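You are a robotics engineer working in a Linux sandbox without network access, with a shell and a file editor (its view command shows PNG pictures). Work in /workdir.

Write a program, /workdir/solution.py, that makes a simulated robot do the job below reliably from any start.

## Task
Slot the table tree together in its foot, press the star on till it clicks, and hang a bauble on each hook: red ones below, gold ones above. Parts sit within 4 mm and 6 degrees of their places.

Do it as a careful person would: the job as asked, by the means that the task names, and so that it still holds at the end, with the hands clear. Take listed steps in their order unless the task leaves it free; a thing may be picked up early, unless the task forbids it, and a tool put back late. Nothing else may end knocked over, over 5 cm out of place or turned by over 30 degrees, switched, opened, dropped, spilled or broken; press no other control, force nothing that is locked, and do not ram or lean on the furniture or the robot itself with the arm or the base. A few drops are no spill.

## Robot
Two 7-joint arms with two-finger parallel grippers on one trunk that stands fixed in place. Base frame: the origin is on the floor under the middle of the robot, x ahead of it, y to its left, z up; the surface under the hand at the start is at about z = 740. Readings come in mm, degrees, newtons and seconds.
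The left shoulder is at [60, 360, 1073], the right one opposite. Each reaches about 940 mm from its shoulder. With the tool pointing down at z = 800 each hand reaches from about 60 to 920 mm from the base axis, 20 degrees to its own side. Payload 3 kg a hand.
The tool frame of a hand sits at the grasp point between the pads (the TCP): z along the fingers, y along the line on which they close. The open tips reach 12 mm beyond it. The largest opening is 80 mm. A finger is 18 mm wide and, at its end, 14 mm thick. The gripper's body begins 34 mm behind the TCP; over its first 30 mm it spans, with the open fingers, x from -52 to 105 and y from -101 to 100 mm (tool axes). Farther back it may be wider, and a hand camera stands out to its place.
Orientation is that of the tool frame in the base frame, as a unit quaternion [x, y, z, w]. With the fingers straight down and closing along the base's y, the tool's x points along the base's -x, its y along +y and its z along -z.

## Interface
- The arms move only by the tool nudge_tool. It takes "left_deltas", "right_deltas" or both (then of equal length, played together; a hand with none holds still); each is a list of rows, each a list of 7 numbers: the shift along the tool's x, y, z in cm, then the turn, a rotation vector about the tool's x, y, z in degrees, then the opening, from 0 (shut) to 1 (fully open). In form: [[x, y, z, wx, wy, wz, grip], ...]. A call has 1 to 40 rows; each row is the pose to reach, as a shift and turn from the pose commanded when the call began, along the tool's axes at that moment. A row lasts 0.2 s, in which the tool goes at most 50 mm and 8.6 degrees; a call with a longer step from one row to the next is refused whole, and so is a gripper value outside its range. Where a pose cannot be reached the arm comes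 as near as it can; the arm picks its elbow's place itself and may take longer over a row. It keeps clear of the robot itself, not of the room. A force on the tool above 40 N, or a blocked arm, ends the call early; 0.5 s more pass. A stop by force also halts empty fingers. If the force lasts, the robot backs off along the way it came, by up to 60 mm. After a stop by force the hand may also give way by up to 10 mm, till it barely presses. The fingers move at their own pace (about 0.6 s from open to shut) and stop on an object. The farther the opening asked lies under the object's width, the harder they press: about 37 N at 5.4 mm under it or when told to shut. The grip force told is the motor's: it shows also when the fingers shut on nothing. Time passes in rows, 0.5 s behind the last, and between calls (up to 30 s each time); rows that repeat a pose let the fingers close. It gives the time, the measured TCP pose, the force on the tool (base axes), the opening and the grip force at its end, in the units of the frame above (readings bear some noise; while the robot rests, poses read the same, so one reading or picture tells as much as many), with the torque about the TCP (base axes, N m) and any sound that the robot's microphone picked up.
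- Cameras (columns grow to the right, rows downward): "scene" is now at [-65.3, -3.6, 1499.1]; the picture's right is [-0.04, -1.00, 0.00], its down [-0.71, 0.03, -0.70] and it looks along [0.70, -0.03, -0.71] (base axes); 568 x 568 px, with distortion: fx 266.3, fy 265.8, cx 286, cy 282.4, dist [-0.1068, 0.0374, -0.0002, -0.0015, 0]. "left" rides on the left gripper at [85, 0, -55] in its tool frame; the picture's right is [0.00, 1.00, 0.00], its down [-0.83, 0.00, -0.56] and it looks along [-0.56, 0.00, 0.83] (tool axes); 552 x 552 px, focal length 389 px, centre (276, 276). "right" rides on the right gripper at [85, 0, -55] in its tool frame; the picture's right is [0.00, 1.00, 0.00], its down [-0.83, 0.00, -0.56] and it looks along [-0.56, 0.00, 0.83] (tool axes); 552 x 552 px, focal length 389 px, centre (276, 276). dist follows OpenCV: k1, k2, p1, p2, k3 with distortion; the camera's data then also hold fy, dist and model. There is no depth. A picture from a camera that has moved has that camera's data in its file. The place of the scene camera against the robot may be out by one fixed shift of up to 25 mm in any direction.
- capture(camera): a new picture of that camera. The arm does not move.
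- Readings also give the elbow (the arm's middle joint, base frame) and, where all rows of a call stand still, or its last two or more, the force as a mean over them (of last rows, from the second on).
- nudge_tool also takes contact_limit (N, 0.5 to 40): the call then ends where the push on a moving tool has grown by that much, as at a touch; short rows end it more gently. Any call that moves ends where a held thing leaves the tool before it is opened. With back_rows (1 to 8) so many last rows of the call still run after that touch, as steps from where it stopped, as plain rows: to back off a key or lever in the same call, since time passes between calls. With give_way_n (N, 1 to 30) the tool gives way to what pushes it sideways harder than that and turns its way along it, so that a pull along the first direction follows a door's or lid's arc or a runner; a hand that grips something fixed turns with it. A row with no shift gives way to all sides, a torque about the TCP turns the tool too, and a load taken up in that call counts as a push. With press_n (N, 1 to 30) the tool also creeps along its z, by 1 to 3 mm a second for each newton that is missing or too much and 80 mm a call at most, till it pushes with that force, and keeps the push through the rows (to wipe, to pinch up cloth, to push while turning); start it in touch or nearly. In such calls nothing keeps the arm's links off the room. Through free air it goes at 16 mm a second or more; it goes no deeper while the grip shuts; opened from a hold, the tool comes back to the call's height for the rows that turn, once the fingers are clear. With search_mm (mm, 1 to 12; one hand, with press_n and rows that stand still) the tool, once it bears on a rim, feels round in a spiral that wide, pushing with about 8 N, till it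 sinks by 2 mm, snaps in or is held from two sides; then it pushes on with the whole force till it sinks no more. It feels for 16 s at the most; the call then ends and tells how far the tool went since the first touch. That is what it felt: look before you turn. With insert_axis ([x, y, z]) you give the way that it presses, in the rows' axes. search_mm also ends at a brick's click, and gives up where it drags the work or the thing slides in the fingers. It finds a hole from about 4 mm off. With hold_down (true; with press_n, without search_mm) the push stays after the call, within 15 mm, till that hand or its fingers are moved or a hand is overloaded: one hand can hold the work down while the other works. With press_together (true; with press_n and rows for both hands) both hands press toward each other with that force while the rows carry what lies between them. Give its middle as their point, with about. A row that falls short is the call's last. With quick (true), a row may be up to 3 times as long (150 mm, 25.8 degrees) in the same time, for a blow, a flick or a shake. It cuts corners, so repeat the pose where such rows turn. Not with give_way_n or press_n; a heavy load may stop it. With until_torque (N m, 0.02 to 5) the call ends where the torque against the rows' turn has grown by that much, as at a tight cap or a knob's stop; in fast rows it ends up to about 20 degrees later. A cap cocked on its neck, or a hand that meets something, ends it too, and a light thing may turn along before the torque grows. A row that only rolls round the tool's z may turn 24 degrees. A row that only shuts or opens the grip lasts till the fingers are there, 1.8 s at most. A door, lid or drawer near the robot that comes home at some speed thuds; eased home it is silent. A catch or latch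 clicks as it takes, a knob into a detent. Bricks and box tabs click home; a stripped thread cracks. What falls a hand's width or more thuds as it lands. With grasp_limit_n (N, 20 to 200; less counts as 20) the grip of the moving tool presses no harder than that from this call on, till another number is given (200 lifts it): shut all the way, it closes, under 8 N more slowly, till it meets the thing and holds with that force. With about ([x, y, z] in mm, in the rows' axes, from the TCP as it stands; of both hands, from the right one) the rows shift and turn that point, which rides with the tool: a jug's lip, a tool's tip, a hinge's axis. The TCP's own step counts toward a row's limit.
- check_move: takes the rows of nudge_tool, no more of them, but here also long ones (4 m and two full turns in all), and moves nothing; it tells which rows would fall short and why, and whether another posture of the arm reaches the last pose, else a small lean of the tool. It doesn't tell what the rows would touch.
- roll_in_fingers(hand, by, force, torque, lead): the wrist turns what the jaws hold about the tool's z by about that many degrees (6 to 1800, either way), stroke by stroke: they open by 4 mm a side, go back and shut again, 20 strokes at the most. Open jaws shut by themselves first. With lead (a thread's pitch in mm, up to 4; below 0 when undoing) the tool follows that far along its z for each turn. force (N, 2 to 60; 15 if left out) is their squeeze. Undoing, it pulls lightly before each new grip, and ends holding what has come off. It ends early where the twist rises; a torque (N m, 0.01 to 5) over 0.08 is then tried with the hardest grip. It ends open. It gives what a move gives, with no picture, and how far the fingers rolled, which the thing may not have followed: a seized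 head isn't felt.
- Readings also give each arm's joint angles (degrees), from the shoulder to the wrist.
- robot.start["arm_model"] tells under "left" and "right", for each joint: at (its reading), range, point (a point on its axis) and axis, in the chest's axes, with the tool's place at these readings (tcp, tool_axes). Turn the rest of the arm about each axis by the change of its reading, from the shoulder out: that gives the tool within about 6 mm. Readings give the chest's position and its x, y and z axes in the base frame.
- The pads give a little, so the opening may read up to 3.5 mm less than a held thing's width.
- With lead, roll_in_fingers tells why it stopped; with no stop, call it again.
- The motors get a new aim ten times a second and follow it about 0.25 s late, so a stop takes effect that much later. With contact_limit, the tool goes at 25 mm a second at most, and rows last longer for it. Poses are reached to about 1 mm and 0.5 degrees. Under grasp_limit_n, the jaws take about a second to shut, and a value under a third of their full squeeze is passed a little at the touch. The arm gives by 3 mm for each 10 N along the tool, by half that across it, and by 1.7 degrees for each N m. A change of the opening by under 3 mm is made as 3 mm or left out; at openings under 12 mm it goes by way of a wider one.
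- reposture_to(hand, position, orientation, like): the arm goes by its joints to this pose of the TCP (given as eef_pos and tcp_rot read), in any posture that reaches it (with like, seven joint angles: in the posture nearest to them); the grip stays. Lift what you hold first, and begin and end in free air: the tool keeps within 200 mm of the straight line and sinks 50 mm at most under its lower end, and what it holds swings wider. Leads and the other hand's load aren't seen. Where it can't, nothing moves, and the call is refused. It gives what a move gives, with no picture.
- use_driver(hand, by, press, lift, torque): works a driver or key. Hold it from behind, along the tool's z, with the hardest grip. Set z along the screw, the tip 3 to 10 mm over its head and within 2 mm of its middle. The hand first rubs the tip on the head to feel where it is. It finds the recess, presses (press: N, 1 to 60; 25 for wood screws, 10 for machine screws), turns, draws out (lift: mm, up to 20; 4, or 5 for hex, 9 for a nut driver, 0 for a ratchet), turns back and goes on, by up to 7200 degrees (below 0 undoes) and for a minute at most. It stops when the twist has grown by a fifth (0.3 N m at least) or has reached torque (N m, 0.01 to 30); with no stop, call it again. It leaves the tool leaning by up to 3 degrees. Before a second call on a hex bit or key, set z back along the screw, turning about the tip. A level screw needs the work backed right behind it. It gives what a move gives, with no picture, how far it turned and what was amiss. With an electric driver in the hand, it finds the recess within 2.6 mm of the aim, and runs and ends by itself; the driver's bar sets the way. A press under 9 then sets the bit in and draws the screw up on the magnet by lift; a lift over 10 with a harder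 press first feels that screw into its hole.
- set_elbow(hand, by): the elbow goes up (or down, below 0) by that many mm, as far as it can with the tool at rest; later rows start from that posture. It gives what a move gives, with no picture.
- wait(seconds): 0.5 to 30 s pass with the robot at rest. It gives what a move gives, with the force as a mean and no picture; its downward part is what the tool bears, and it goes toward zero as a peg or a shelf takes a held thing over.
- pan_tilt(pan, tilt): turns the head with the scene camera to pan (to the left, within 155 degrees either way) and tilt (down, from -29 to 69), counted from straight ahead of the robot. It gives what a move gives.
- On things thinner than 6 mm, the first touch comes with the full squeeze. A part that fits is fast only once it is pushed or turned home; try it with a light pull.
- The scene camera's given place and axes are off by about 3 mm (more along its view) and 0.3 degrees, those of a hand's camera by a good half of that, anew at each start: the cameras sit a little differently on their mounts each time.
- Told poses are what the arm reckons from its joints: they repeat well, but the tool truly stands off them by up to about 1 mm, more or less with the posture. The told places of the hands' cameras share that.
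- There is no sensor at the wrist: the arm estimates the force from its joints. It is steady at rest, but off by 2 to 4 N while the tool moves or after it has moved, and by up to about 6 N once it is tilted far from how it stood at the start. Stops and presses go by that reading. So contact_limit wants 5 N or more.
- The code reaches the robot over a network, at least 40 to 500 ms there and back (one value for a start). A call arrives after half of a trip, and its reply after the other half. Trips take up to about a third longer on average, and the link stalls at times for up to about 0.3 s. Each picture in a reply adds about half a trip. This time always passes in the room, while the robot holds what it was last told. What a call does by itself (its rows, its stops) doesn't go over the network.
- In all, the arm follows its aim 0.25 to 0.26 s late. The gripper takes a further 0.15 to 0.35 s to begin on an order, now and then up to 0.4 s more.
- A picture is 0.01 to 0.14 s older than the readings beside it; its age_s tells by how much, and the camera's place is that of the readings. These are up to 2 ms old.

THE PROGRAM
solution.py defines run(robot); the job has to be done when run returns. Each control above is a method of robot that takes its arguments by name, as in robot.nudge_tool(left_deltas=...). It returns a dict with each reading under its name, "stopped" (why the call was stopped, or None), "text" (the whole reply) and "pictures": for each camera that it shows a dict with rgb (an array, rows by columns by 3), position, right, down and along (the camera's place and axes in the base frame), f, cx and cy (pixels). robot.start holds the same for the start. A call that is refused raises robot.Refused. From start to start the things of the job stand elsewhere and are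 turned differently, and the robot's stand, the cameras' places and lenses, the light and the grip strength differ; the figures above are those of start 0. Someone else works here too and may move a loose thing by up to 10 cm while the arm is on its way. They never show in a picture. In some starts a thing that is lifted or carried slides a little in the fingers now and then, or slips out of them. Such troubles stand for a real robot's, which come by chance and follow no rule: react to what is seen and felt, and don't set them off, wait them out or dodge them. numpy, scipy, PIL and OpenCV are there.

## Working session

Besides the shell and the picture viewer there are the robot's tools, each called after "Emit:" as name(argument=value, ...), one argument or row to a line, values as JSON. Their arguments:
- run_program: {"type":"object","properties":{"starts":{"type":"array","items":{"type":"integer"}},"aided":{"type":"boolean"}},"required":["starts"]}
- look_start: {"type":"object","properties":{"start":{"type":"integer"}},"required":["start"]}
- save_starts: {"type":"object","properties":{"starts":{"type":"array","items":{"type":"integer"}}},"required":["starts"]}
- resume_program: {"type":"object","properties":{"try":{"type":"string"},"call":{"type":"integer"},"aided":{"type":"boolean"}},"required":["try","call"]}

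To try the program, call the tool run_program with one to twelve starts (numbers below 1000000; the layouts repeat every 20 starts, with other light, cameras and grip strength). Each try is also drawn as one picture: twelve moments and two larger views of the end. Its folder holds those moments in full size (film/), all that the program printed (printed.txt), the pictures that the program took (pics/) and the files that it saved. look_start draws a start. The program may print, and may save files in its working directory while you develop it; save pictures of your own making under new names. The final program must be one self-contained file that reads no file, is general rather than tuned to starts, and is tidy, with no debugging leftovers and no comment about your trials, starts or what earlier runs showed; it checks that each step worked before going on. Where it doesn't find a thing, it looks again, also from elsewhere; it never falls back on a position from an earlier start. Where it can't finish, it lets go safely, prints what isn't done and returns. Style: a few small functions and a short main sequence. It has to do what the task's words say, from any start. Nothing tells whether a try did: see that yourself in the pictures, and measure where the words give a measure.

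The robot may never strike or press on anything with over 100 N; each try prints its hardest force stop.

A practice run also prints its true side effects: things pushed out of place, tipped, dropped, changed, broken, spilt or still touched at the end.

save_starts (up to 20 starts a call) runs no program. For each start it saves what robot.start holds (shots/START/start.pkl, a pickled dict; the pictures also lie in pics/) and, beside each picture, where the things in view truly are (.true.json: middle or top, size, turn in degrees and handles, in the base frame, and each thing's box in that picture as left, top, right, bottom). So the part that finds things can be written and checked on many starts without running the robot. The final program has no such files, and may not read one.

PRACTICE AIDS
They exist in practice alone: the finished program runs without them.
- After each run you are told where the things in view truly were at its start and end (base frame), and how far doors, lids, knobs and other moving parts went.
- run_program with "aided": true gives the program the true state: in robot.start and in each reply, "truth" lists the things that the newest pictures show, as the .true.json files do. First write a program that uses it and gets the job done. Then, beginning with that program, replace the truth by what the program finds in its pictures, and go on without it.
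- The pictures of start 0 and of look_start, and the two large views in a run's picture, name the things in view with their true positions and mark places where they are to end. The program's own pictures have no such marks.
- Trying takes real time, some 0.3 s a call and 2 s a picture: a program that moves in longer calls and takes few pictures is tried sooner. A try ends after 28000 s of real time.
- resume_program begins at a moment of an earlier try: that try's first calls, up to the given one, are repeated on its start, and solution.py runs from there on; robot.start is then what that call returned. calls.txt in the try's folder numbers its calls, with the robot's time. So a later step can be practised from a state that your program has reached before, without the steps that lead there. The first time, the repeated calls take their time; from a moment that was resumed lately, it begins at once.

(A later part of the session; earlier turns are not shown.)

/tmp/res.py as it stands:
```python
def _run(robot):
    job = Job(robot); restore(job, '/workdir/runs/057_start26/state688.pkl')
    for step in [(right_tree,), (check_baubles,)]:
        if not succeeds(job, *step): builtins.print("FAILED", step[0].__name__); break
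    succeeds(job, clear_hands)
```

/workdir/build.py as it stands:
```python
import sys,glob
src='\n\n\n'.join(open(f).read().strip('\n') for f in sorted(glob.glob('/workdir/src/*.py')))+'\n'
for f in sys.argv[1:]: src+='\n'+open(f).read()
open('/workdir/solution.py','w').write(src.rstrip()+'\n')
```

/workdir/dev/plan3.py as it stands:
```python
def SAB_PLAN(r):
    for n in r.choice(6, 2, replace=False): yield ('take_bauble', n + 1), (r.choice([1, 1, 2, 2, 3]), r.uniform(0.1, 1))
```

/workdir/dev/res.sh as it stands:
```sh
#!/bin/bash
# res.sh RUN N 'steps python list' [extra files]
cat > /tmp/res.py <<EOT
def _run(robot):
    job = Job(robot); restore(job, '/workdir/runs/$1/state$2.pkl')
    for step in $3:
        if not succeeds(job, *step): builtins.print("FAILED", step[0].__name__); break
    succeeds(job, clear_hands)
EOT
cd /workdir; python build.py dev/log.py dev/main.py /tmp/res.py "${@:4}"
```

Emit:
resume_program(
  try="062_start29",
  call=942,
  aided=true,
)

```text
start 29: the program ran to its end; ended at 1731 s after 195 calls; force stops 0; side effects: none; picture: runs/065_start29/film.png
truly, at the start (base frame, mm): tree foot middle [733.0, 24.0, 750.0], turned -152.0 degrees; four-hook tree half middle [926.0, 101.0, 844.0], turned -127.0 degrees; two-hook tree half middle [875.0, 166.0, 850.0], turned -127.0 degrees; hanging bauble middle [506.0, -48.0, 776.0], turned -141.0 degrees; hanging bauble middle [497.0, -133.0, 776.0], turned -141.0 degrees; hanging bauble middle [459.0, -86.0, 776.0], turned -141.0 degrees; hanging bauble middle [544.0, -95.0, 776.0], turned -141.0 degrees; hanging bauble middle [412.0, -123.0, 776.0], turned -141.0 degrees; hanging bauble middle [450.0, -170.0, 776.0], turned -141.0 degrees; tree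 star middle [534.0, -180.0, 785.0], turned 129.0 degrees; bauble board middle [497.0, -133.0, 751.0], turned -141.0 degrees
truly, at the end (base frame, mm): tree foot middle [728.0, 27.0, 750.0], turned -61.0 degrees; four-hook tree half middle [728.0, 27.0, 846.0], turned -61.0 degrees; two-hook tree half middle [719.0, 21.0, 852.0], turned -150.0 degrees; hanging bauble middle [767.0, -40.0, 796.0], turned -62.0 degrees; hanging bauble middle [663.0, -12.0, 795.0], turned -150.0 degrees; hanging bauble middle [759.0, -28.0, 856.0], turned -56.0 degrees; hanging bauble middle [673.0, -5.0, 855.0], turned -149.0 degrees; hanging bauble middle [691.0, 94.0, 795.0], turned 119.0 degrees; hanging bauble middle [698.0, 81.0, 855.0], turned 119.0 degrees; tree star middle [728.0, 26.0, 975.0], turned 172.0 degrees; bauble board middle [497.0, -133.0, 751.0], turned -141.0 degrees
hang_bauble: stopped in row 4 (right hand): the held thing left the tool; the commanded pose is now the measur
```

```bash
cd /workdir && dev/res.sh 057_start26 688 '[(right_tree,), (check_baubles,)]'
```

```text
(no output)
```

Emit:
resume_program(
  try="057_start26",
  call=688,
  aided=true,
)

```text
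start 26: the program ran to its end; ended at 1040 s after 33 calls; force stops 0; side effects: none; picture: runs/066_start26/film.png
truly, at the start (base frame, mm): tree foot middle [709.0, -24.0, 750.0], turned -155.0 degrees; four-hook tree half middle [835.0, 122.0, 844.0], turned -165.0 degrees; two-hook tree half middle [835.0, 205.0, 850.0], turned -165.0 degrees; hanging bauble middle [515.0, -54.0, 776.0], turned -120.0 degrees; hanging bauble middle [538.0, -136.0, 776.0], turned -120.0 degrees; hanging bauble middle [486.0, -107.0, 776.0], turned -120.0 degrees; hanging bauble middle [567.0, -84.0, 776.0], turned -120.0 degrees; hanging bauble middle [456.0, -159.0, 776.0], turned -120.0 degrees; hanging bauble middle [508.0, -188.0, 776.0], turned -120.0 degrees; tree star middle [590.0, -166.0, 785.0], turned 150.0 degrees; bauble board middle [538.0, -136.0, 751.0], turned -120.0 degrees; tree board middle [840.0, 165.0, 748.0], turned -165.0 degrees
truly, at the end (base frame, mm): tree foot middle [708.0, -21.0, 750.0], turned -152.0 degrees; four-hook tree half middle [708.0, -21.0, 846.0], turned -151.0 degrees; two-hook tree half middle [703.0, -11.0, 852.0], turned 118.0 degrees; hanging bauble middle [641.0, -58.0, 795.0], turned -151.0 degrees; hanging bauble middle [672.0, 45.0, 795.0], turned 119.0 degrees; hanging bauble middle [762.0, 9.0, 855.0], turned 29.0 degrees; hanging bauble middle [653.0, -51.0, 855.0], turned -151.0 degrees; hanging bauble middle [774.0, 16.0, 795.0], turned 33.0 degrees; hanging bauble middle [678.0, 34.0, 855.0], turned 118.0 degrees; tree star middle [708.0, -21.0, 975.0], turned 81.0 degrees; bauble board middle [538.0, -137.0, 751.0], turned -120.0 degrees
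```

```bash
cd /workdir && grep -h "fit_halves" runs/066*/log.txt | cut -c1-150
```

```text
  fit_halves 0.75 four [709.  -23.3 746.4] yaw -152.1 tilt [ 3. -0.] two [709.2 -22.9 747.4] yaw 118.4 tilt [-0.1  3.2]
  fit_halves 0.74 four [708.6 -22.8 745.4] yaw -151.4 tilt [ 0.3 -0.1] two [709.1 -22.6 745.2] yaw 117.9 tilt [-0.1  0.4]
```

```bash
cd /workdir && python build.py && cp solution.py final_candidate2.py && python build.py dev/log.py dev/main.py dev/plan3.py dev/sab.py
```

```text
(no output)
```

Emit:
run_program(
  starts=[30,31,32,34,35,36],
  aided=true,
)

```text
start 30: the program ran to its end; ended at 1109 s after 666 calls; force stops 0; side effects: none; picture: runs/067_start30/film.png
truly, at the start (base frame, mm): tree foot middle [728.0, -25.0, 750.0], turned -120.0 degrees; four-hook tree half middle [843.0, 180.0, 844.0], turned -138.0 degrees; two-hook tree half middle [806.0, 254.0, 850.0], turned -138.0 degrees; hanging bauble middle [451.0, -23.0, 776.0], turned -142.0 degrees; hanging bauble middle [440.0, -107.0, 776.0], turned -142.0 degrees; hanging bauble middle [403.0, -59.0, 776.0], turned -142.0 degrees; hanging bauble middle [488.0, -70.0, 776.0], turned -142.0 degrees; hanging bauble middle [356.0, -96.0, 776.0], turned -142.0 degrees; hanging bauble middle [392.0, -143.0, 776.0], turned -142.0 degrees; tree star middle [477.0, -154.0, 785.0], turned 128.0 degrees; bauble board middle [440.0, -107.0, 751.0], turned -142.0 degrees; tree board middle [829.0, 220.0, 748.0], turned -138.0 degrees
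truly, at the end (base frame, mm): tree foot middle [725.0, -24.0, 750.0], turned -152.0 degrees; four-hook tree half middle [725.0, -24.0, 846.0], turned -152.0 degrees; two-hook tree half middle [721.0, -15.0, 852.0], turned 117.0 degrees; hanging bauble middle [658.0, -60.0, 795.0], turned 28.0 degrees; hanging bauble middle [691.0, 43.0, 795.0], turned 117.0 degrees; hanging bauble middle [670.0, -53.0, 855.0], turned 27.0 degrees; hanging bauble middle [697.0, 32.0, 855.0], turned 117.0 degrees; hanging bauble middle [793.0, 12.0, 795.0], turned 30.0 degrees; hanging bauble middle [780.0, 5.0, 855.0], turned 31.0 degrees; tree star middle [725.0, -24.0, 975.0], turned 44.0 degrees; bauble board middle [440.0, -107.0, 751.0], turned -142.0 degrees
DROP: hang_bauble call 352 from [586.2 -74.3 857.3]
hang_bauble: the held thing left the tool
DROP: hang_bauble call 446 from [451.1 -22.4 826.9]
hang_bauble: the held thing left the tool
The tree is done.

start 31: the program ran to its end; ended at 1092 s after 797 calls; force stops 1, the hardest at 40 N; side effects: none; picture: runs/067_start31/film.png
truly, at the start (base frame, mm): tree foot middle [728.0, -4.0, 750.0], turned -158.0 degrees; four-hook tree half middle [944.0, 93.0, 844.0], turned -105.0 degrees; two-hook tree half middle [872.0, 134.0, 850.0], turned -105.0 degrees; hanging bauble middle [528.0, -88.0, 776.0], turned -134.0 degrees; hanging bauble middle [530.0, -173.0, 776.0], turned -134.0 degrees; hanging bauble middle [487.0, -131.0, 776.0], turned -134.0 degrees; hanging bauble middle [572.0, -129.0, 776.0], turned -134.0 degrees; hanging bauble middle [446.0, -175.0, 776.0], turned -134.0 degrees; hanging bauble middle [489.0, -216.0, 776.0], turned -134.0 degrees; tree star middle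 [574.0, -214.0, 785.0], turned 136.0 degrees; bauble board middle [530.0, -173.0, 751.0], turned -134.0 degrees
truly, at the end (base frame, mm): tree foot middle [728.0, 0.0, 750.0], turned -129.0 degrees; four-hook tree half middle [728.0, -1.0, 846.0], turned -129.0 degrees; two-hook tree half middle [720.0, 6.0, 852.0], turned 141.0 degrees; hanging bauble middle [681.0, -61.0, 796.0], turned -131.0 degrees; hanging bauble middle [669.0, 47.0, 795.0], turned 141.0 degrees; hanging bauble middle [768.0, 50.0, 855.0], turned 52.0 degrees; hanging bauble middle [679.0, 38.0, 855.0], turned 140.0 degrees; hanging bauble middle [777.0, 61.0, 795.0], turned 51.0 degrees; hanging bauble middle [688.0, -50.0, 855.0], turned -129.0 degrees; tree star middle [728.0, -1.0, 975.0], turned 107.0 degrees; bauble board middle [531.0, -173.0, 751.0], turned -134.0 degrees
DROP: hang_bauble call 301 from [648.5 -20.8 850.9]
hang_bauble: the held thing left the tool
DROP: hang_bauble call 487 from [613.5 -44.3 859.8]
hang_bauble: the held thing left the tool
hang_bauble: the grasp missed
The tree is done.

start 32: the program ran to its end; ended at 1232 s after 722 calls; force stops 0; side effects: none; picture: runs/067_start32/film.png
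truly, at the start (base frame, mm): tree foot middle [701.0, -38.0, 750.0], turned -162.0 degrees; four-hook tree half middle [861.0, 140.0, 844.0], turned -111.0 degrees; two-hook tree half middle [794.0, 189.0, 850.0], turned -111.0 degrees; hanging bauble middle [474.0, 2.0, 776.0], turned -134.0 degrees; hanging bauble middle [475.0, -83.0, 776.0], turned -134.0 degrees; hanging bauble middle [432.0, -41.0, 776.0], turned -134.0 degrees; hanging bauble middle [517.0, -40.0, 776.0], turned -134.0 degrees; hanging bauble middle [390.0, -84.0, 776.0], turned -134.0 degrees; hanging bauble middle [433.0, -126.0, 776.0], turned -134.0 degrees; tree star middle [518.0, -125.0, 785.0], turned 136.0 degrees; bauble board middle [475.0, -83.0, 751.0], turned -134.0 degrees; tree board middle [829.0, 169.0, 748.0], turned -111.0 degrees
truly, at the end (base frame, mm): tree foot middle [700.0, -57.0, 750.0], turned -167.0 degrees; four-hook tree half middle [700.0, -57.0, 846.0], turned -167.0 degrees; two-hook tree half middle [698.0, -46.0, 852.0], turned 102.0 degrees; hanging bauble middle [624.0, -74.0, 795.0], turned 14.0 degrees; hanging bauble middle [684.0, 19.0, 795.0], turned 102.0 degrees; hanging bauble middle [687.0, 4.0, 855.0], turned 102.0 degrees; hanging bauble middle [638.0, -70.0, 856.0], turned 13.0 degrees; hanging bauble middle [776.0, -39.0, 795.0], turned 13.0 degrees; hanging bauble middle [761.0, -42.0, 855.0], turned 13.0 degrees; tree star middle [700.0, -56.0, 975.0], turned 71.0 degrees; bauble board middle [474.0, -83.0, 751.0], turned -134.0 degrees
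DROP: hang_bauble call 276 from [ 433.  -126.3  798.5]
hang_bauble: the held thing left the tool
DROP: hang_bauble call 469 from [558.3 -56.4 855.6]
hang_bauble: the held thing left the tool
The tree is done.

start 34: the program ran to its end; ended at 1041 s after 668 calls; force stops 0; side effects: none; picture: runs/067_start34/film.png
truly, at the start (base frame, mm): tree foot middle [723.0, -13.0, 750.0], turned -137.0 degrees; four-hook tree half middle [851.0, 167.0, 844.0], turned -100.0 degrees; two-hook tree half middle [776.0, 202.0, 850.0], turned -100.0 degrees; hanging bauble middle [553.0, -22.0, 776.0], turned -145.0 degrees; hanging bauble middle [538.0, -106.0, 776.0], turned -145.0 degrees; hanging bauble middle [504.0, -57.0, 776.0], turned -145.0 degrees; hanging bauble middle [587.0, -71.0, 776.0], turned -145.0 degrees; hanging bauble middle [455.0, -92.0, 776.0], turned -145.0 degrees; hanging bauble middle [489.0, -141.0, 776.0], turned -145.0 degrees; tree star middle [573.0, -155.0, 785.0], turned 125.0 degrees; bauble board middle [538.0, -106.0, 751.0], turned -145.0 degrees; tree board middle [815.0, 190.0, 748.0], turned -100.0 degrees
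truly, at the end (base frame, mm): tree foot middle [720.0, -15.0, 750.0], turned -137.0 degrees; four-hook tree half middle [720.0, -14.0, 846.0], turned -137.0 degrees; two-hook tree half middle [713.0, -6.0, 852.0], turned 133.0 degrees; hanging bauble middle [665.0, -66.0, 795.0], turned -137.0 degrees; hanging bauble middle [666.0, 43.0, 796.0], turned 134.0 degrees; hanging bauble middle [767.0, 29.0, 855.0], turned 43.0 degrees; hanging bauble middle [673.0, -57.0, 856.0], turned 44.0 degrees; hanging bauble middle [778.0, 39.0, 795.0], turned 43.0 degrees; hanging bauble middle [676.0, 31.0, 856.0], turned 133.0 degrees; tree star middle [720.0, -14.0, 975.0], turned 77.0 degrees; bauble board middle [538.0, -107.0, 751.0], turned -145.0 degrees
DROP: hang_bauble call 292 from [627.1 -82.1 861.6]
hang_bauble: the held thing left the tool
DROP: hang_bauble call 423 from [587.9 -71.3 812.1]
hang_bauble: the held thing left the tool
The tree is done.

start 35: the program ran to its end; ended at 1183 s after 723 calls; force stops 0; side effects: none; picture: runs/067_start35/film.png
truly, at the start (base frame, mm): tree foot middle [741.0, 5.0, 750.0], turned -133.0 degrees; four-hook tree half middle [865.0, 196.0, 844.0], turned -105.0 degrees; two-hook tree half middle [793.0, 238.0, 850.0], turned -105.0 degrees; hanging bauble middle [565.0, -89.0, 776.0], turned -172.0 degrees; hanging bauble middle [514.0, -157.0, 776.0], turned -172.0 degrees; hanging bauble middle [506.0, -98.0, 776.0], turned -172.0 degrees; hanging bauble middle [574.0, -148.0, 776.0], turned -172.0 degrees; hanging bauble middle [446.0, -107.0, 776.0], turned -172.0 degrees; hanging bauble middle [455.0, -166.0, 776.0], turned -172.0 degrees; tree star middle [523.0, -217.0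, 785.0], turned 98.0 degrees; bauble board middle [514.0, -157.0, 751.0], turned -172.0 degrees; tree board middle [831.0, 222.0, 748.0], turned -105.0 degrees
truly, at the end (base frame, mm): tree foot middle [740.0, 3.0, 750.0], turned -127.0 degrees; four-hook tree half middle [740.0, 3.0, 846.0], turned -127.0 degrees; two-hook tree half middle [732.0, 9.0, 852.0], turned 142.0 degrees; hanging bauble middle [694.0, -59.0, 795.0], turned -127.0 degrees; hanging bauble middle [680.0, 49.0, 795.0], turned 142.0 degrees; hanging bauble middle [691.0, 39.0, 856.0], turned 141.0 degrees; hanging bauble middle [704.0, -47.0, 856.0], turned -127.0 degrees; hanging bauble middle [786.0, 63.0, 795.0], turned 55.0 degrees; hanging bauble middle [778.0, 52.0, 855.0], turned 52.0 degrees; tree star middle [740.0, 2.0, 975.0], turned 83.0 degrees; bauble board middle [514.0, -157.0, 751.0], turned -171.0 degrees
DROP: hang_bauble call 421 from [668.5 -91.2 862.3]
hang_bauble: the held thing left the tool
DROP: hang_bauble call 520 from [ 575.9 -123.2  853.5]
hang_bauble: the held thing left the tool
hang_bauble: stopped in row 7 (right hand): the held thing left the tool; the commanded pose is now the measur
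The tree is done.

start 36: the program ran to its end; ended at 1266 s after 887 calls; force stops 0; side effects: none; picture: runs/067_start36/film.png
truly, at the start (base frame, mm): tree foot middle [673.0, 7.0, 750.0], turned -137.0 degrees; four-hook tree half middle [903.0, 86.0, 844.0], turned -115.0 degrees; two-hook tree half middle [840.0, 140.0, 850.0], turned -115.0 degrees; hanging bauble middle [584.0, -61.0, 776.0], turned -149.0 degrees; hanging bauble middle [563.0, -143.0, 776.0], turned -149.0 degrees; hanging bauble middle [532.0, -92.0, 776.0], turned -149.0 degrees; hanging bauble middle [615.0, -113.0, 776.0], turned -149.0 degrees; hanging bauble middle [481.0, -123.0, 776.0], turned -149.0 degrees; hanging bauble middle [512.0, -174.0, 776.0], turned -149.0 degrees; tree star middle [594.0, -195.0, 785.0], turned 121.0 degrees; bauble board middle [563.0, -143.0, 751.0], turned -149.0 degrees; tree board middle [874.0, 118.0, 748.0], turned -115.0 degrees
truly, at the end (base frame, mm): tree foot middle [698.0, 11.0, 750.0], turned -136.0 degrees; four-hook tree half middle [697.0, 11.0, 846.0], turned -135.0 degrees; two-hook tree half middle [690.0, 18.0, 852.0], turned 135.0 degrees; hanging bauble middle [644.0, -42.0, 795.0], turned -135.0 degrees; hanging bauble middle [642.0, 66.0, 795.0], turned 135.0 degrees; hanging bauble middle [654.0, -31.0, 855.0], turned 46.0 degrees; hanging bauble middle [655.0, 54.0, 855.0], turned 135.0 degrees; hanging bauble middle [752.0, 65.0, 795.0], turned 44.0 degrees; hanging bauble middle [742.0, 54.0, 855.0], turned 44.0 degrees; tree star middle [697.0, 11.0, 975.0], turned 82.0 degrees; bauble board middle [563.0, -144.0, 751.0], turned -149.0 degrees
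DROP: hang_bauble call 383 from [561.8 -15.6 861.1]
hang_bauble: the held thing left the tool
DROP: hang_bauble call 484 from [581.7 -64.7 860.9]
hang_bauble: the held thing left the tool
hang_bauble: the grasp missed
hang_bauble: the grasp missed
hang_bauble: it is no longer where it was seen
hang_bauble: the grasp missed
The tree is done.
```

```bash
cd /workdir && f(){ grep -B$3 "$2" runs/$1/log.txt | grep -v "capture\|elbow" | sed 's/  */ /g; s/row [0-9, ]* (/(/; s/(1 is at the shoulder)//; s/\.[0-9]\([] ,]\)/\1/g; s/ q=[^]]*]//' | cut -c1-170; }; f 067_start31 "passed its limit" 12; echo; f 067_start31 "grasp missed" 4; echo; f 067_start36 "grasp missed" 16 | grep "spot_b\|contact\|GRIP\|missed\|fit"
```

```text
 spot_baubles r[ 445. -176. 765.]y-95t103 g[528. -7. 753.]y24t100
 #570 t=781 r 10 p=[425, -167, 854] F=[0, -1, -0] w=80 
 #573 t=784 r 11 p=[435, -186, 856] F=[-2, 0, 0] w=80 
 spot_baubles r[ 446. -176. 765.]y91t103
 #578 t=790 r 23 p=[457, -156, 825] F=[-1, -1, 0] w=42 
 fit56 take red n=1 share=0.89 [ 445 -175 765] yaw 91 tilt [129 -17]
 #580 t=791 r 3 p=[445, -173, 804] F=[-1, -0, 1] w=42 
 #581 t=794 r 9 {'contact_limit': 10} p=[447, -173, 770] F=[-2, -0, 5] w=42 
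 #582 GRIP right w=33 t=795 p=[447, -173, 770]
 #582 t=795 r 4 p=[447, -173, 770] F=[-0, -0, 1] w=33 stopped in (right hand): the force on the tool passed its limit at 40 N (the readings are from after the stop); the 

 #582 GRIP right w=33 t=795 p=[447, -173, 770]
 #582 t=795 r 4 p=[447, -173, 770] F=[-0, -0, 1] w=33 stopped in (right hand): the force on the tool passed its limit at 40 N (the readings are from after the stop); the 
 #583 t=796 r 4 p=[446, -173, 770] F=[-1, -0, 1] w=41 
 #584 t=797 r 3 p=[449, -159, 812] F=[-0, -1, 0] w=41 
hang_bauble: the grasp missed

 spot_baubles r[614. -16. 754.]y-124t101 g[546. 5. 754.]y44t99
 spot_baubles r[614. -16. 754.]y35t103 g[545. 5. 753.]y44t98
 fit72 take red n=1 share=0.42 [613 -16 753] yaw 34 tilt [102 22]
 #561 t=791 r 8 {'contact_limit': 10} p=[612, -17, 758] F=[1, -0, 3] w=80 
 #562 GRIP right w=44 t=793 p=[611, -17, 758]
hang_bauble: the grasp missed
 spot_baubles r[613. -9. 755.]y-111t102 g[546. 5. 754.]y44t99
 spot_baubles r[613. -8. 754.]y-131t106 g[545. 5. 754.]y44t98
 fit74 take red n=1 share=0.46 [612 -8 753] yaw -130 tilt [-109 -34]
 #602 t=847 r 9 {'contact_limit': 10} p=[610, -9, 758] F=[1, -1, 2] w=79 
 #603 GRIP right w=43 t=849 p=[610, -10, 758]
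hang_bauble: the grasp missed
 spot_baubles r[ 512. -175. 767.]y-30t57
 spot_baubles r[ 512. -175. 767.]y-34t64
 fit93 take red n=1 share=0.58 [ 512 -175 767] yaw -34 tilt [ 0 63]
 #793 t=1128 r 9 {'contact_limit': 10} p=[531, -188, 783] F=[-0, -0, 3] w=33 
 #794 GRIP right w=2 t=1130 p=[531, -188, 783]
hang_bauble: the grasp missed
```

```bash
cd /workdir && cat dev/plan1.py dev/plan2.py; cat > dev/plan4.py <<'EOF'
def SAB_PLAN(r):
    yield (r.choice(['four', 'two']), 1), (r.choice([1, 2, 2, 3, 3]), r.uniform(0.1, 1))
    yield ('take_star', 1), (r.choice([1, 1, 2, 2]), r.uniform(0.1, 1))
def decorate(job): pass
EOF
python build.py dev/log.py dev/main.py dev/plan4.py dev/sab.py
```

```text
def SAB_PLAN(r):
    yield ('take_star', 1), (r.choice([1, 1, 2]), r.uniform(0.1, 1))
    for n in r.choice(6, 2, replace=False): yield ('take_bauble', n + 1), (r.choice([1, 1, 2]), r.uniform(0.1, 1))
def SAB_PLAN(r):
    yield (r.choice(['four', 'two']), 1), (r.choice([1, 2, 2, 2]), r.uniform(0, 0.8))
def press_star(job): raise SystemExit
def _run(robot, _r=_run):
    try: _r(robot)
    except SystemExit: builtins.print('halves done')
```

Emit:
run_program(
  starts=[20,22,26,28,37,38],
  aided=true,
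)

```text
start 20: the program ran to its end; ended at 422 s after 238 calls; force stops 0; side effects: none; picture: runs/068_start20/film.png
truly, at the start (base frame, mm): tree foot middle [730.0, -47.0, 750.0], turned -164.0 degrees; four-hook tree half middle [837.0, 201.0, 844.0], turned -131.0 degrees; two-hook tree half middle [791.0, 270.0, 850.0], turned -131.0 degrees; hanging bauble middle [489.0, -112.0, 776.0], turned -122.0 degrees; hanging bauble middle [508.0, -194.0, 776.0], turned -122.0 degrees; hanging bauble middle [457.0, -162.0, 776.0], turned -122.0 degrees; hanging bauble middle [540.0, -143.0, 776.0], turned -122.0 degrees; hanging bauble middle [426.0, -213.0, 776.0], turned -122.0 degrees; hanging bauble middle [477.0, -245.0, 776.0], turned -122.0 degrees; tree star middle [559.0, -226.0, 785.0], turned 148.0 degrees; bauble board middle [508.0, -194.0, 751.0], turned -122.0 degrees; tree board middle [818.0, 240.0, 748.0], turned -131.0 degrees
truly, at the end (base frame, mm): tree foot middle [731.0, -48.0, 750.0], turned -164.0 degrees; four-hook tree half middle [730.0, -48.0, 846.0], turned -164.0 degrees; two-hook tree half middle [728.0, -38.0, 852.0], turned 105.0 degrees; hanging bauble middle [490.0, -112.0, 776.0], turned -123.0 degrees; hanging bauble middle [510.0, -195.0, 776.0], turned -123.0 degrees; hanging bauble middle [459.0, -163.0, 776.0], turned -122.0 degrees; hanging bauble middle [541.0, -144.0, 776.0], turned -123.0 degrees; hanging bauble middle [427.0, -214.0, 776.0], turned -122.0 degrees; hanging bauble middle [478.0, -246.0, 776.0], turned -123.0 degrees; tree star middle [730.0, -49.0, 975.0], turned 75.0 degrees; bauble board middle [510.0, -195.0, 751.0], turned -122.0 degrees
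DROP: slot_half call 102 from [797.4 277.7 768.3]
slot_half: the held thing left the tool
DROP: press_star call 185 from [ 559.9 -226.1  815.5]
press_star: the held thing left the tool
Not done: hang a red bauble on the far side, hang a gold bauble on the far side, hang a red bauble on the left

start 22: the program ran to its end; ended at 615 s after 361 calls; force stops 0; side effects: none; picture: runs/068_start22/film.png
truly, at the start (base frame, mm): tree foot middle [706.0, 0.0, 750.0], turned -141.0 degrees; four-hook tree half middle [789.0, 175.0, 844.0], turned -149.0 degrees; two-hook tree half middle [766.0, 254.0, 850.0], turned -149.0 degrees; hanging bauble middle [485.0, -49.0, 776.0], turned -129.0 degrees; hanging bauble middle [493.0, -134.0, 776.0], turned -129.0 degrees; hanging bauble middle [447.0, -96.0, 776.0], turned -129.0 degrees; hanging bauble middle [531.0, -88.0, 776.0], turned -129.0 degrees; hanging bauble middle [408.0, -142.0, 776.0], turned -129.0 degrees; hanging bauble middle [455.0, -180.0, 776.0], turned -129.0 degrees; tree star middle [539.0, -172.0, 785.0], turned 141.0 degrees; bauble board middle [493.0, -134.0, 751.0], turned -129.0 degrees; tree board middle [782.0, 217.0, 748.0], turned -149.0 degrees
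truly, at the end (base frame, mm): tree foot middle [706.0, -1.0, 750.0], turned -141.0 degrees; four-hook tree half middle [706.0, -1.0, 846.0], turned -141.0 degrees; two-hook tree half middle [700.0, 7.0, 852.0], turned 130.0 degrees; hanging bauble middle [485.0, -50.0, 776.0], turned -130.0 degrees; hanging bauble middle [493.0, -134.0, 776.0], turned -129.0 degrees; hanging bauble middle [447.0, -96.0, 776.0], turned -129.0 degrees; hanging bauble middle [531.0, -88.0, 776.0], turned -129.0 degrees; hanging bauble middle [409.0, -142.0, 776.0], turned -129.0 degrees; hanging bauble middle [455.0, -180.0, 776.0], turned -130.0 degrees; tree star middle [706.0, -2.0, 975.0], turned 79.0 degrees; bauble board middle [493.0, -134.0, 751.0], turned -129.0 degrees
DROP: slot_half call 103 from [743.2 227.4 904.6]
slot_half: the held thing left the tool
DROP: press_star call 192 from [613.3 -97.2 994.5]
press_star: the held thing left the tool
press_star: the star is nowhere to be seen
Not done: hang a red bauble on the far side, hang a gold bauble on the far side, hang a red bauble on the left

start 26: the program ran to its end; ended at 304 s after 226 calls; force stops 0; side effects: none; picture: runs/068_start26/film.png
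truly, at the start (base frame, mm): tree foot middle [709.0, -24.0, 750.0], turned -155.0 degrees; four-hook tree half middle [835.0, 122.0, 844.0], turned -165.0 degrees; two-hook tree half middle [835.0, 205.0, 850.0], turned -165.0 degrees; hanging bauble middle [515.0, -54.0, 776.0], turned -120.0 degrees; hanging bauble middle [538.0, -136.0, 776.0], turned -120.0 degrees; hanging bauble middle [486.0, -107.0, 776.0], turned -120.0 degrees; hanging bauble middle [567.0, -84.0, 776.0], turned -120.0 degrees; hanging bauble middle [456.0, -159.0, 776.0], turned -120.0 degrees; hanging bauble middle [508.0, -188.0, 776.0], turned -120.0 degrees; tree star middle [590.0, -166.0, 785.0], turned 150.0 degrees; bauble board middle [538.0, -136.0, 751.0], turned -120.0 degrees; tree board middle [840.0, 165.0, 748.0], turned -165.0 degrees
truly, at the end (base frame, mm): tree foot middle [709.0, -24.0, 750.0], turned -155.0 degrees; four-hook tree half middle [710.0, -24.0, 846.0], turned -155.0 degrees; two-hook tree half middle [580.0, 73.0, 803.0], turned 39.0 degrees; hanging bauble middle [515.0, -54.0, 776.0], turned -120.0 degrees; hanging bauble middle [538.0, -136.0, 776.0], turned -120.0 degrees; hanging bauble middle [486.0, -107.0, 776.0], turned -120.0 degrees; hanging bauble middle [567.0, -84.0, 776.0], turned -120.0 degrees; hanging bauble middle [456.0, -159.0, 776.0], turned -120.0 degrees; hanging bauble middle [508.0, -188.0, 776.0], turned -120.0 degrees; tree star middle [590.0, -166.0, 785.0], turned 150.0 degrees; bauble board middle [538.0, -136.0, 751.0], turned -120.0 degrees
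DROP: slot_half call 104 from [822.8 185.7 860.4]
slot_half: the held thing left the tool
slot_half: the right hand fell short by 60 mm, 27 degrees
slot_half: the hands do not meet
slot_half: the hands do not meet
Not done: slot the two-hook half in, press the star on, hang a red bauble on the far side, hang a gold bauble

start 28: the program ran to its end; ended at 292 s after 253 calls; force stops 0; side effects: none; picture: runs/068_start28/film.png
truly, at the start (base frame, mm): tree foot middle [713.0, -28.0, 750.0], turned -129.0 degrees; four-hook tree half middle [886.0, 95.0, 844.0], turned -146.0 degrees; two-hook tree half middle [859.0, 173.0, 850.0], turned -146.0 degrees; hanging bauble middle [422.0, -13.0, 776.0], turned -133.0 degrees; hanging bauble middle [426.0, -98.0, 776.0], turned -133.0 degrees; hanging bauble middle [382.0, -57.0, 776.0], turned -133.0 degrees; hanging bauble middle [466.0, -54.0, 776.0], turned -133.0 degrees; hanging bauble middle [341.0, -101.0, 776.0], turned -133.0 degrees; hanging bauble middle [385.0, -142.0, 776.0], turned -133.0 degrees; tree star middle [470.0, -138.0, 785.0], turned 137.0 degrees; bauble board middle [426.0, -98.0, 751.0], turned -133.0 degrees
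truly, at the end (base frame, mm): tree foot middle [714.0, -29.0, 750.0], turned -129.0 degrees; four-hook tree half middle [711.0, -26.0, 846.0], turned -129.0 degrees; two-hook tree half middle [902.0, 50.0, 758.0], turned -143.0 degrees; hanging bauble middle [422.0, -13.0, 776.0], turned -133.0 degrees; hanging bauble middle [426.0, -98.0, 776.0], turned -133.0 degrees; hanging bauble middle [382.0, -57.0, 776.0], turned -133.0 degrees; hanging bauble middle [466.0, -54.0, 776.0], turned -133.0 degrees; hanging bauble middle [341.0, -101.0, 776.0], turned -133.0 degrees; hanging bauble middle [385.0, -142.0, 776.0], turned -133.0 degrees; tree star middle [470.0, -138.0, 785.0], turned 137.0 degrees; bauble board middle [426.0, -98.0, 751.0], turned -133.0 degrees
DROP: slot_half call 103 from [834.8 144.9 904. ]
slot_half: the held thing left the tool
slot_half: the hands do not get at the half
slot_half: the hands do not meet
slot_half: the hands do not meet
Not done: slot the two-hook half in, press the star on, hang a red bauble on the far side, hang a gold bauble

start 37: the program ran to its end; ended at 646 s after 412 calls; force stops 1, the hardest at 40 N; side effects: none; picture: runs/068_start37/film.png
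truly, at the start (base frame, mm): tree foot middle [719.0, -28.0, 750.0], turned -116.0 degrees; four-hook tree half middle [836.0, 115.0, 844.0], turned -135.0 degrees; two-hook tree half middle [794.0, 187.0, 850.0], turned -135.0 degrees; hanging bauble middle [564.0, -138.0, 776.0], turned -149.0 degrees; hanging bauble middle [544.0, -220.0, 776.0], turned -149.0 degrees; hanging bauble middle [513.0, -169.0, 776.0], turned -149.0 degrees; hanging bauble middle [595.0, -189.0, 776.0], turned -149.0 degrees; hanging bauble middle [461.0, -200.0, 776.0], turned -149.0 degrees; hanging bauble middle [493.0, -251.0, 776.0], turned -149.0 degrees; tree star middle [575.0, -272.0, 785.0], turned 121.0 degrees; bauble board middle [544.0, -220.0, 751.0], turned -149.0 degrees; tree board middle [819.0, 155.0, 748.0], turned -135.0 degrees
truly, at the end (base frame, mm): tree foot middle [719.0, -28.0, 750.0], turned -116.0 degrees; four-hook tree half middle [719.0, -29.0, 846.0], turned -116.0 degrees; two-hook tree half middle [710.0, -24.0, 852.0], turned 155.0 degrees; hanging bauble middle [562.0, -135.0, 776.0], turned -148.0 degrees; hanging bauble middle [542.0, -218.0, 776.0], turned -148.0 degrees; hanging bauble middle [511.0, -167.0, 776.0], turned -149.0 degrees; hanging bauble middle [593.0, -186.0, 776.0], turned -148.0 degrees; hanging bauble middle [460.0, -198.0, 776.0], turned -148.0 degrees; hanging bauble middle [491.0, -249.0, 776.0], turned -148.0 degrees; tree star middle [720.0, -29.0, 975.0], turned -103.0 degrees; bauble board middle [542.0, -218.0, 751.0], turned -148.0 degrees
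DROP: slot_half call 58 from [808.6  87.5 881.6]
slot_half: the held thing left the tool
DROP: press_star call 196 from [ 573.9 -271.5  816.8]
press_star: the held thing left the tool
press_star: the grasp missed
Not done: hang a red bauble on the far side, hang a gold bauble on the far side, hang a red bauble on the left

start 38: the program ran to its end; ended at 205 s after 127 calls; force stops 0; side effects: none; picture: runs/068_start38/film.png
truly, at the start (base frame, mm): tree foot middle [677.0, 27.0, 750.0], turned -146.0 degrees; four-hook tree half middle [910.0, 83.0, 844.0], turned -115.0 degrees; two-hook tree half middle [846.0, 136.0, 850.0], turned -115.0 degrees; hanging bauble middle [516.0, -99.0, 776.0], turned -145.0 degrees; hanging bauble middle [502.0, -182.0, 776.0], turned -145.0 degrees; hanging bauble middle [467.0, -133.0, 776.0], turned -145.0 degrees; hanging bauble middle [551.0, -147.0, 776.0], turned -145.0 degrees; hanging bauble middle [418.0, -168.0, 776.0], turned -145.0 degrees; hanging bauble middle [453.0, -217.0, 776.0], turned -145.0 degrees; tree star middle [537.0, -231.0, 785.0], turned 125.0 degrees; bauble board middle [502.0, -182.0, 751.0], turned -145.0 degrees; tree board middle [880.0, 115.0, 748.0], turned -115.0 degrees
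truly, at the end (base frame, mm): tree foot middle [677.0, 27.0, 750.0], turned -146.0 degrees; four-hook tree half middle [567.0, -100.0, 769.0], turned 82.0 degrees; two-hook tree half middle [820.0, 185.0, 850.0], turned -134.0 degrees; hanging bauble middle [519.0, -108.0, 770.0], turned -137.0 degrees; hanging bauble middle [502.0, -182.0, 776.0], turned -145.0 degrees; hanging bauble middle [467.0, -133.0, 776.0], turned -145.0 degrees; hanging bauble middle [549.0, -148.0, 776.0], turned -147.0 degrees; hanging bauble middle [418.0, -168.0, 776.0], turned -145.0 degrees; hanging bauble middle [453.0, -217.0, 776.0], turned -145.0 degrees; tree star middle [537.0, -231.0, 785.0], turned 125.0 degrees; bauble board middle [502.0, -182.0, 751.0], turned -145.0 degrees
DROP: slot_half call 80 from [662.6 112.2 970.6]
slot_half: the held thing left the tool
slot_half: the hands do not meet
slot_half: the hands do not meet
slot_half: the hands do not meet
Not done: stand the four-hook half in the foot, slot the two-hook half in, press the star on, hang a red baubl
```

```bash
cd /workdir; ls; wc -l src/*; cat dev/lg3.sh; cat dev/res.sh
```

```text
build.py
dev
final_candidate1.py
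final_candidate2.py
pics
runs
shots
solution.py
src
src_bak1
src_bak2
src_bak3
src_bak4
src_bak5
start0
tab.py
  241 src/a_geometry.py
  253 src/b_vision.py
  281 src/c_arm.py
  183 src/d_find.py
   59 src/d_g_stand.py
  240 src/e_tree.py
  102 src/f_star.py
  222 src/g_baubles.py
  124 src/h_main.py
 1705 total
#!/bin/bash
grep -v "capture\|inhand\|across\|sight_hook\|fit[0-9]* hangs\|elbow\|reposture\|hung .* 0.0$" /workdir/runs/$1/log.txt | sed -n "/${2:-==}/,\$p" | awk '/ check /{c++; next} c{print "  (" c " checks failed)"; c=0} !/^  #[0-9]+ t=/ || /stopped|heard/' | sed 's/F=[^]]*]//; s/ q=\[[^]]*\]//; s/stopped in row.*asked.*/touch/; s/the commanded pose.*//; s/fit_halves \([0-9.]*\) four \(\[[^]]*\]\) yaw \([-0-9.]*\).*/tree \1 \2 \3/; s/spot_baubles//; s/\.[0-9]\([] ,]\)/\1/g; s/  */ /g' | cut -c1-${3:-150}
#!/bin/bash
# res.sh RUN N 'steps python list' [extra files]
cat > /tmp/res.py <<EOT
def _run(robot):
    job = Job(robot); restore(job, '/workdir/runs/$1/state$2.pkl')
    for step in $3:
        if not succeeds(job, *step): builtins.print("FAILED", step[0].__name__); break
    succeeds(job, clear_hands)
EOT
cd /workdir; python build.py dev/log.py dev/main.py /tmp/res.py "${@:4}"
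```

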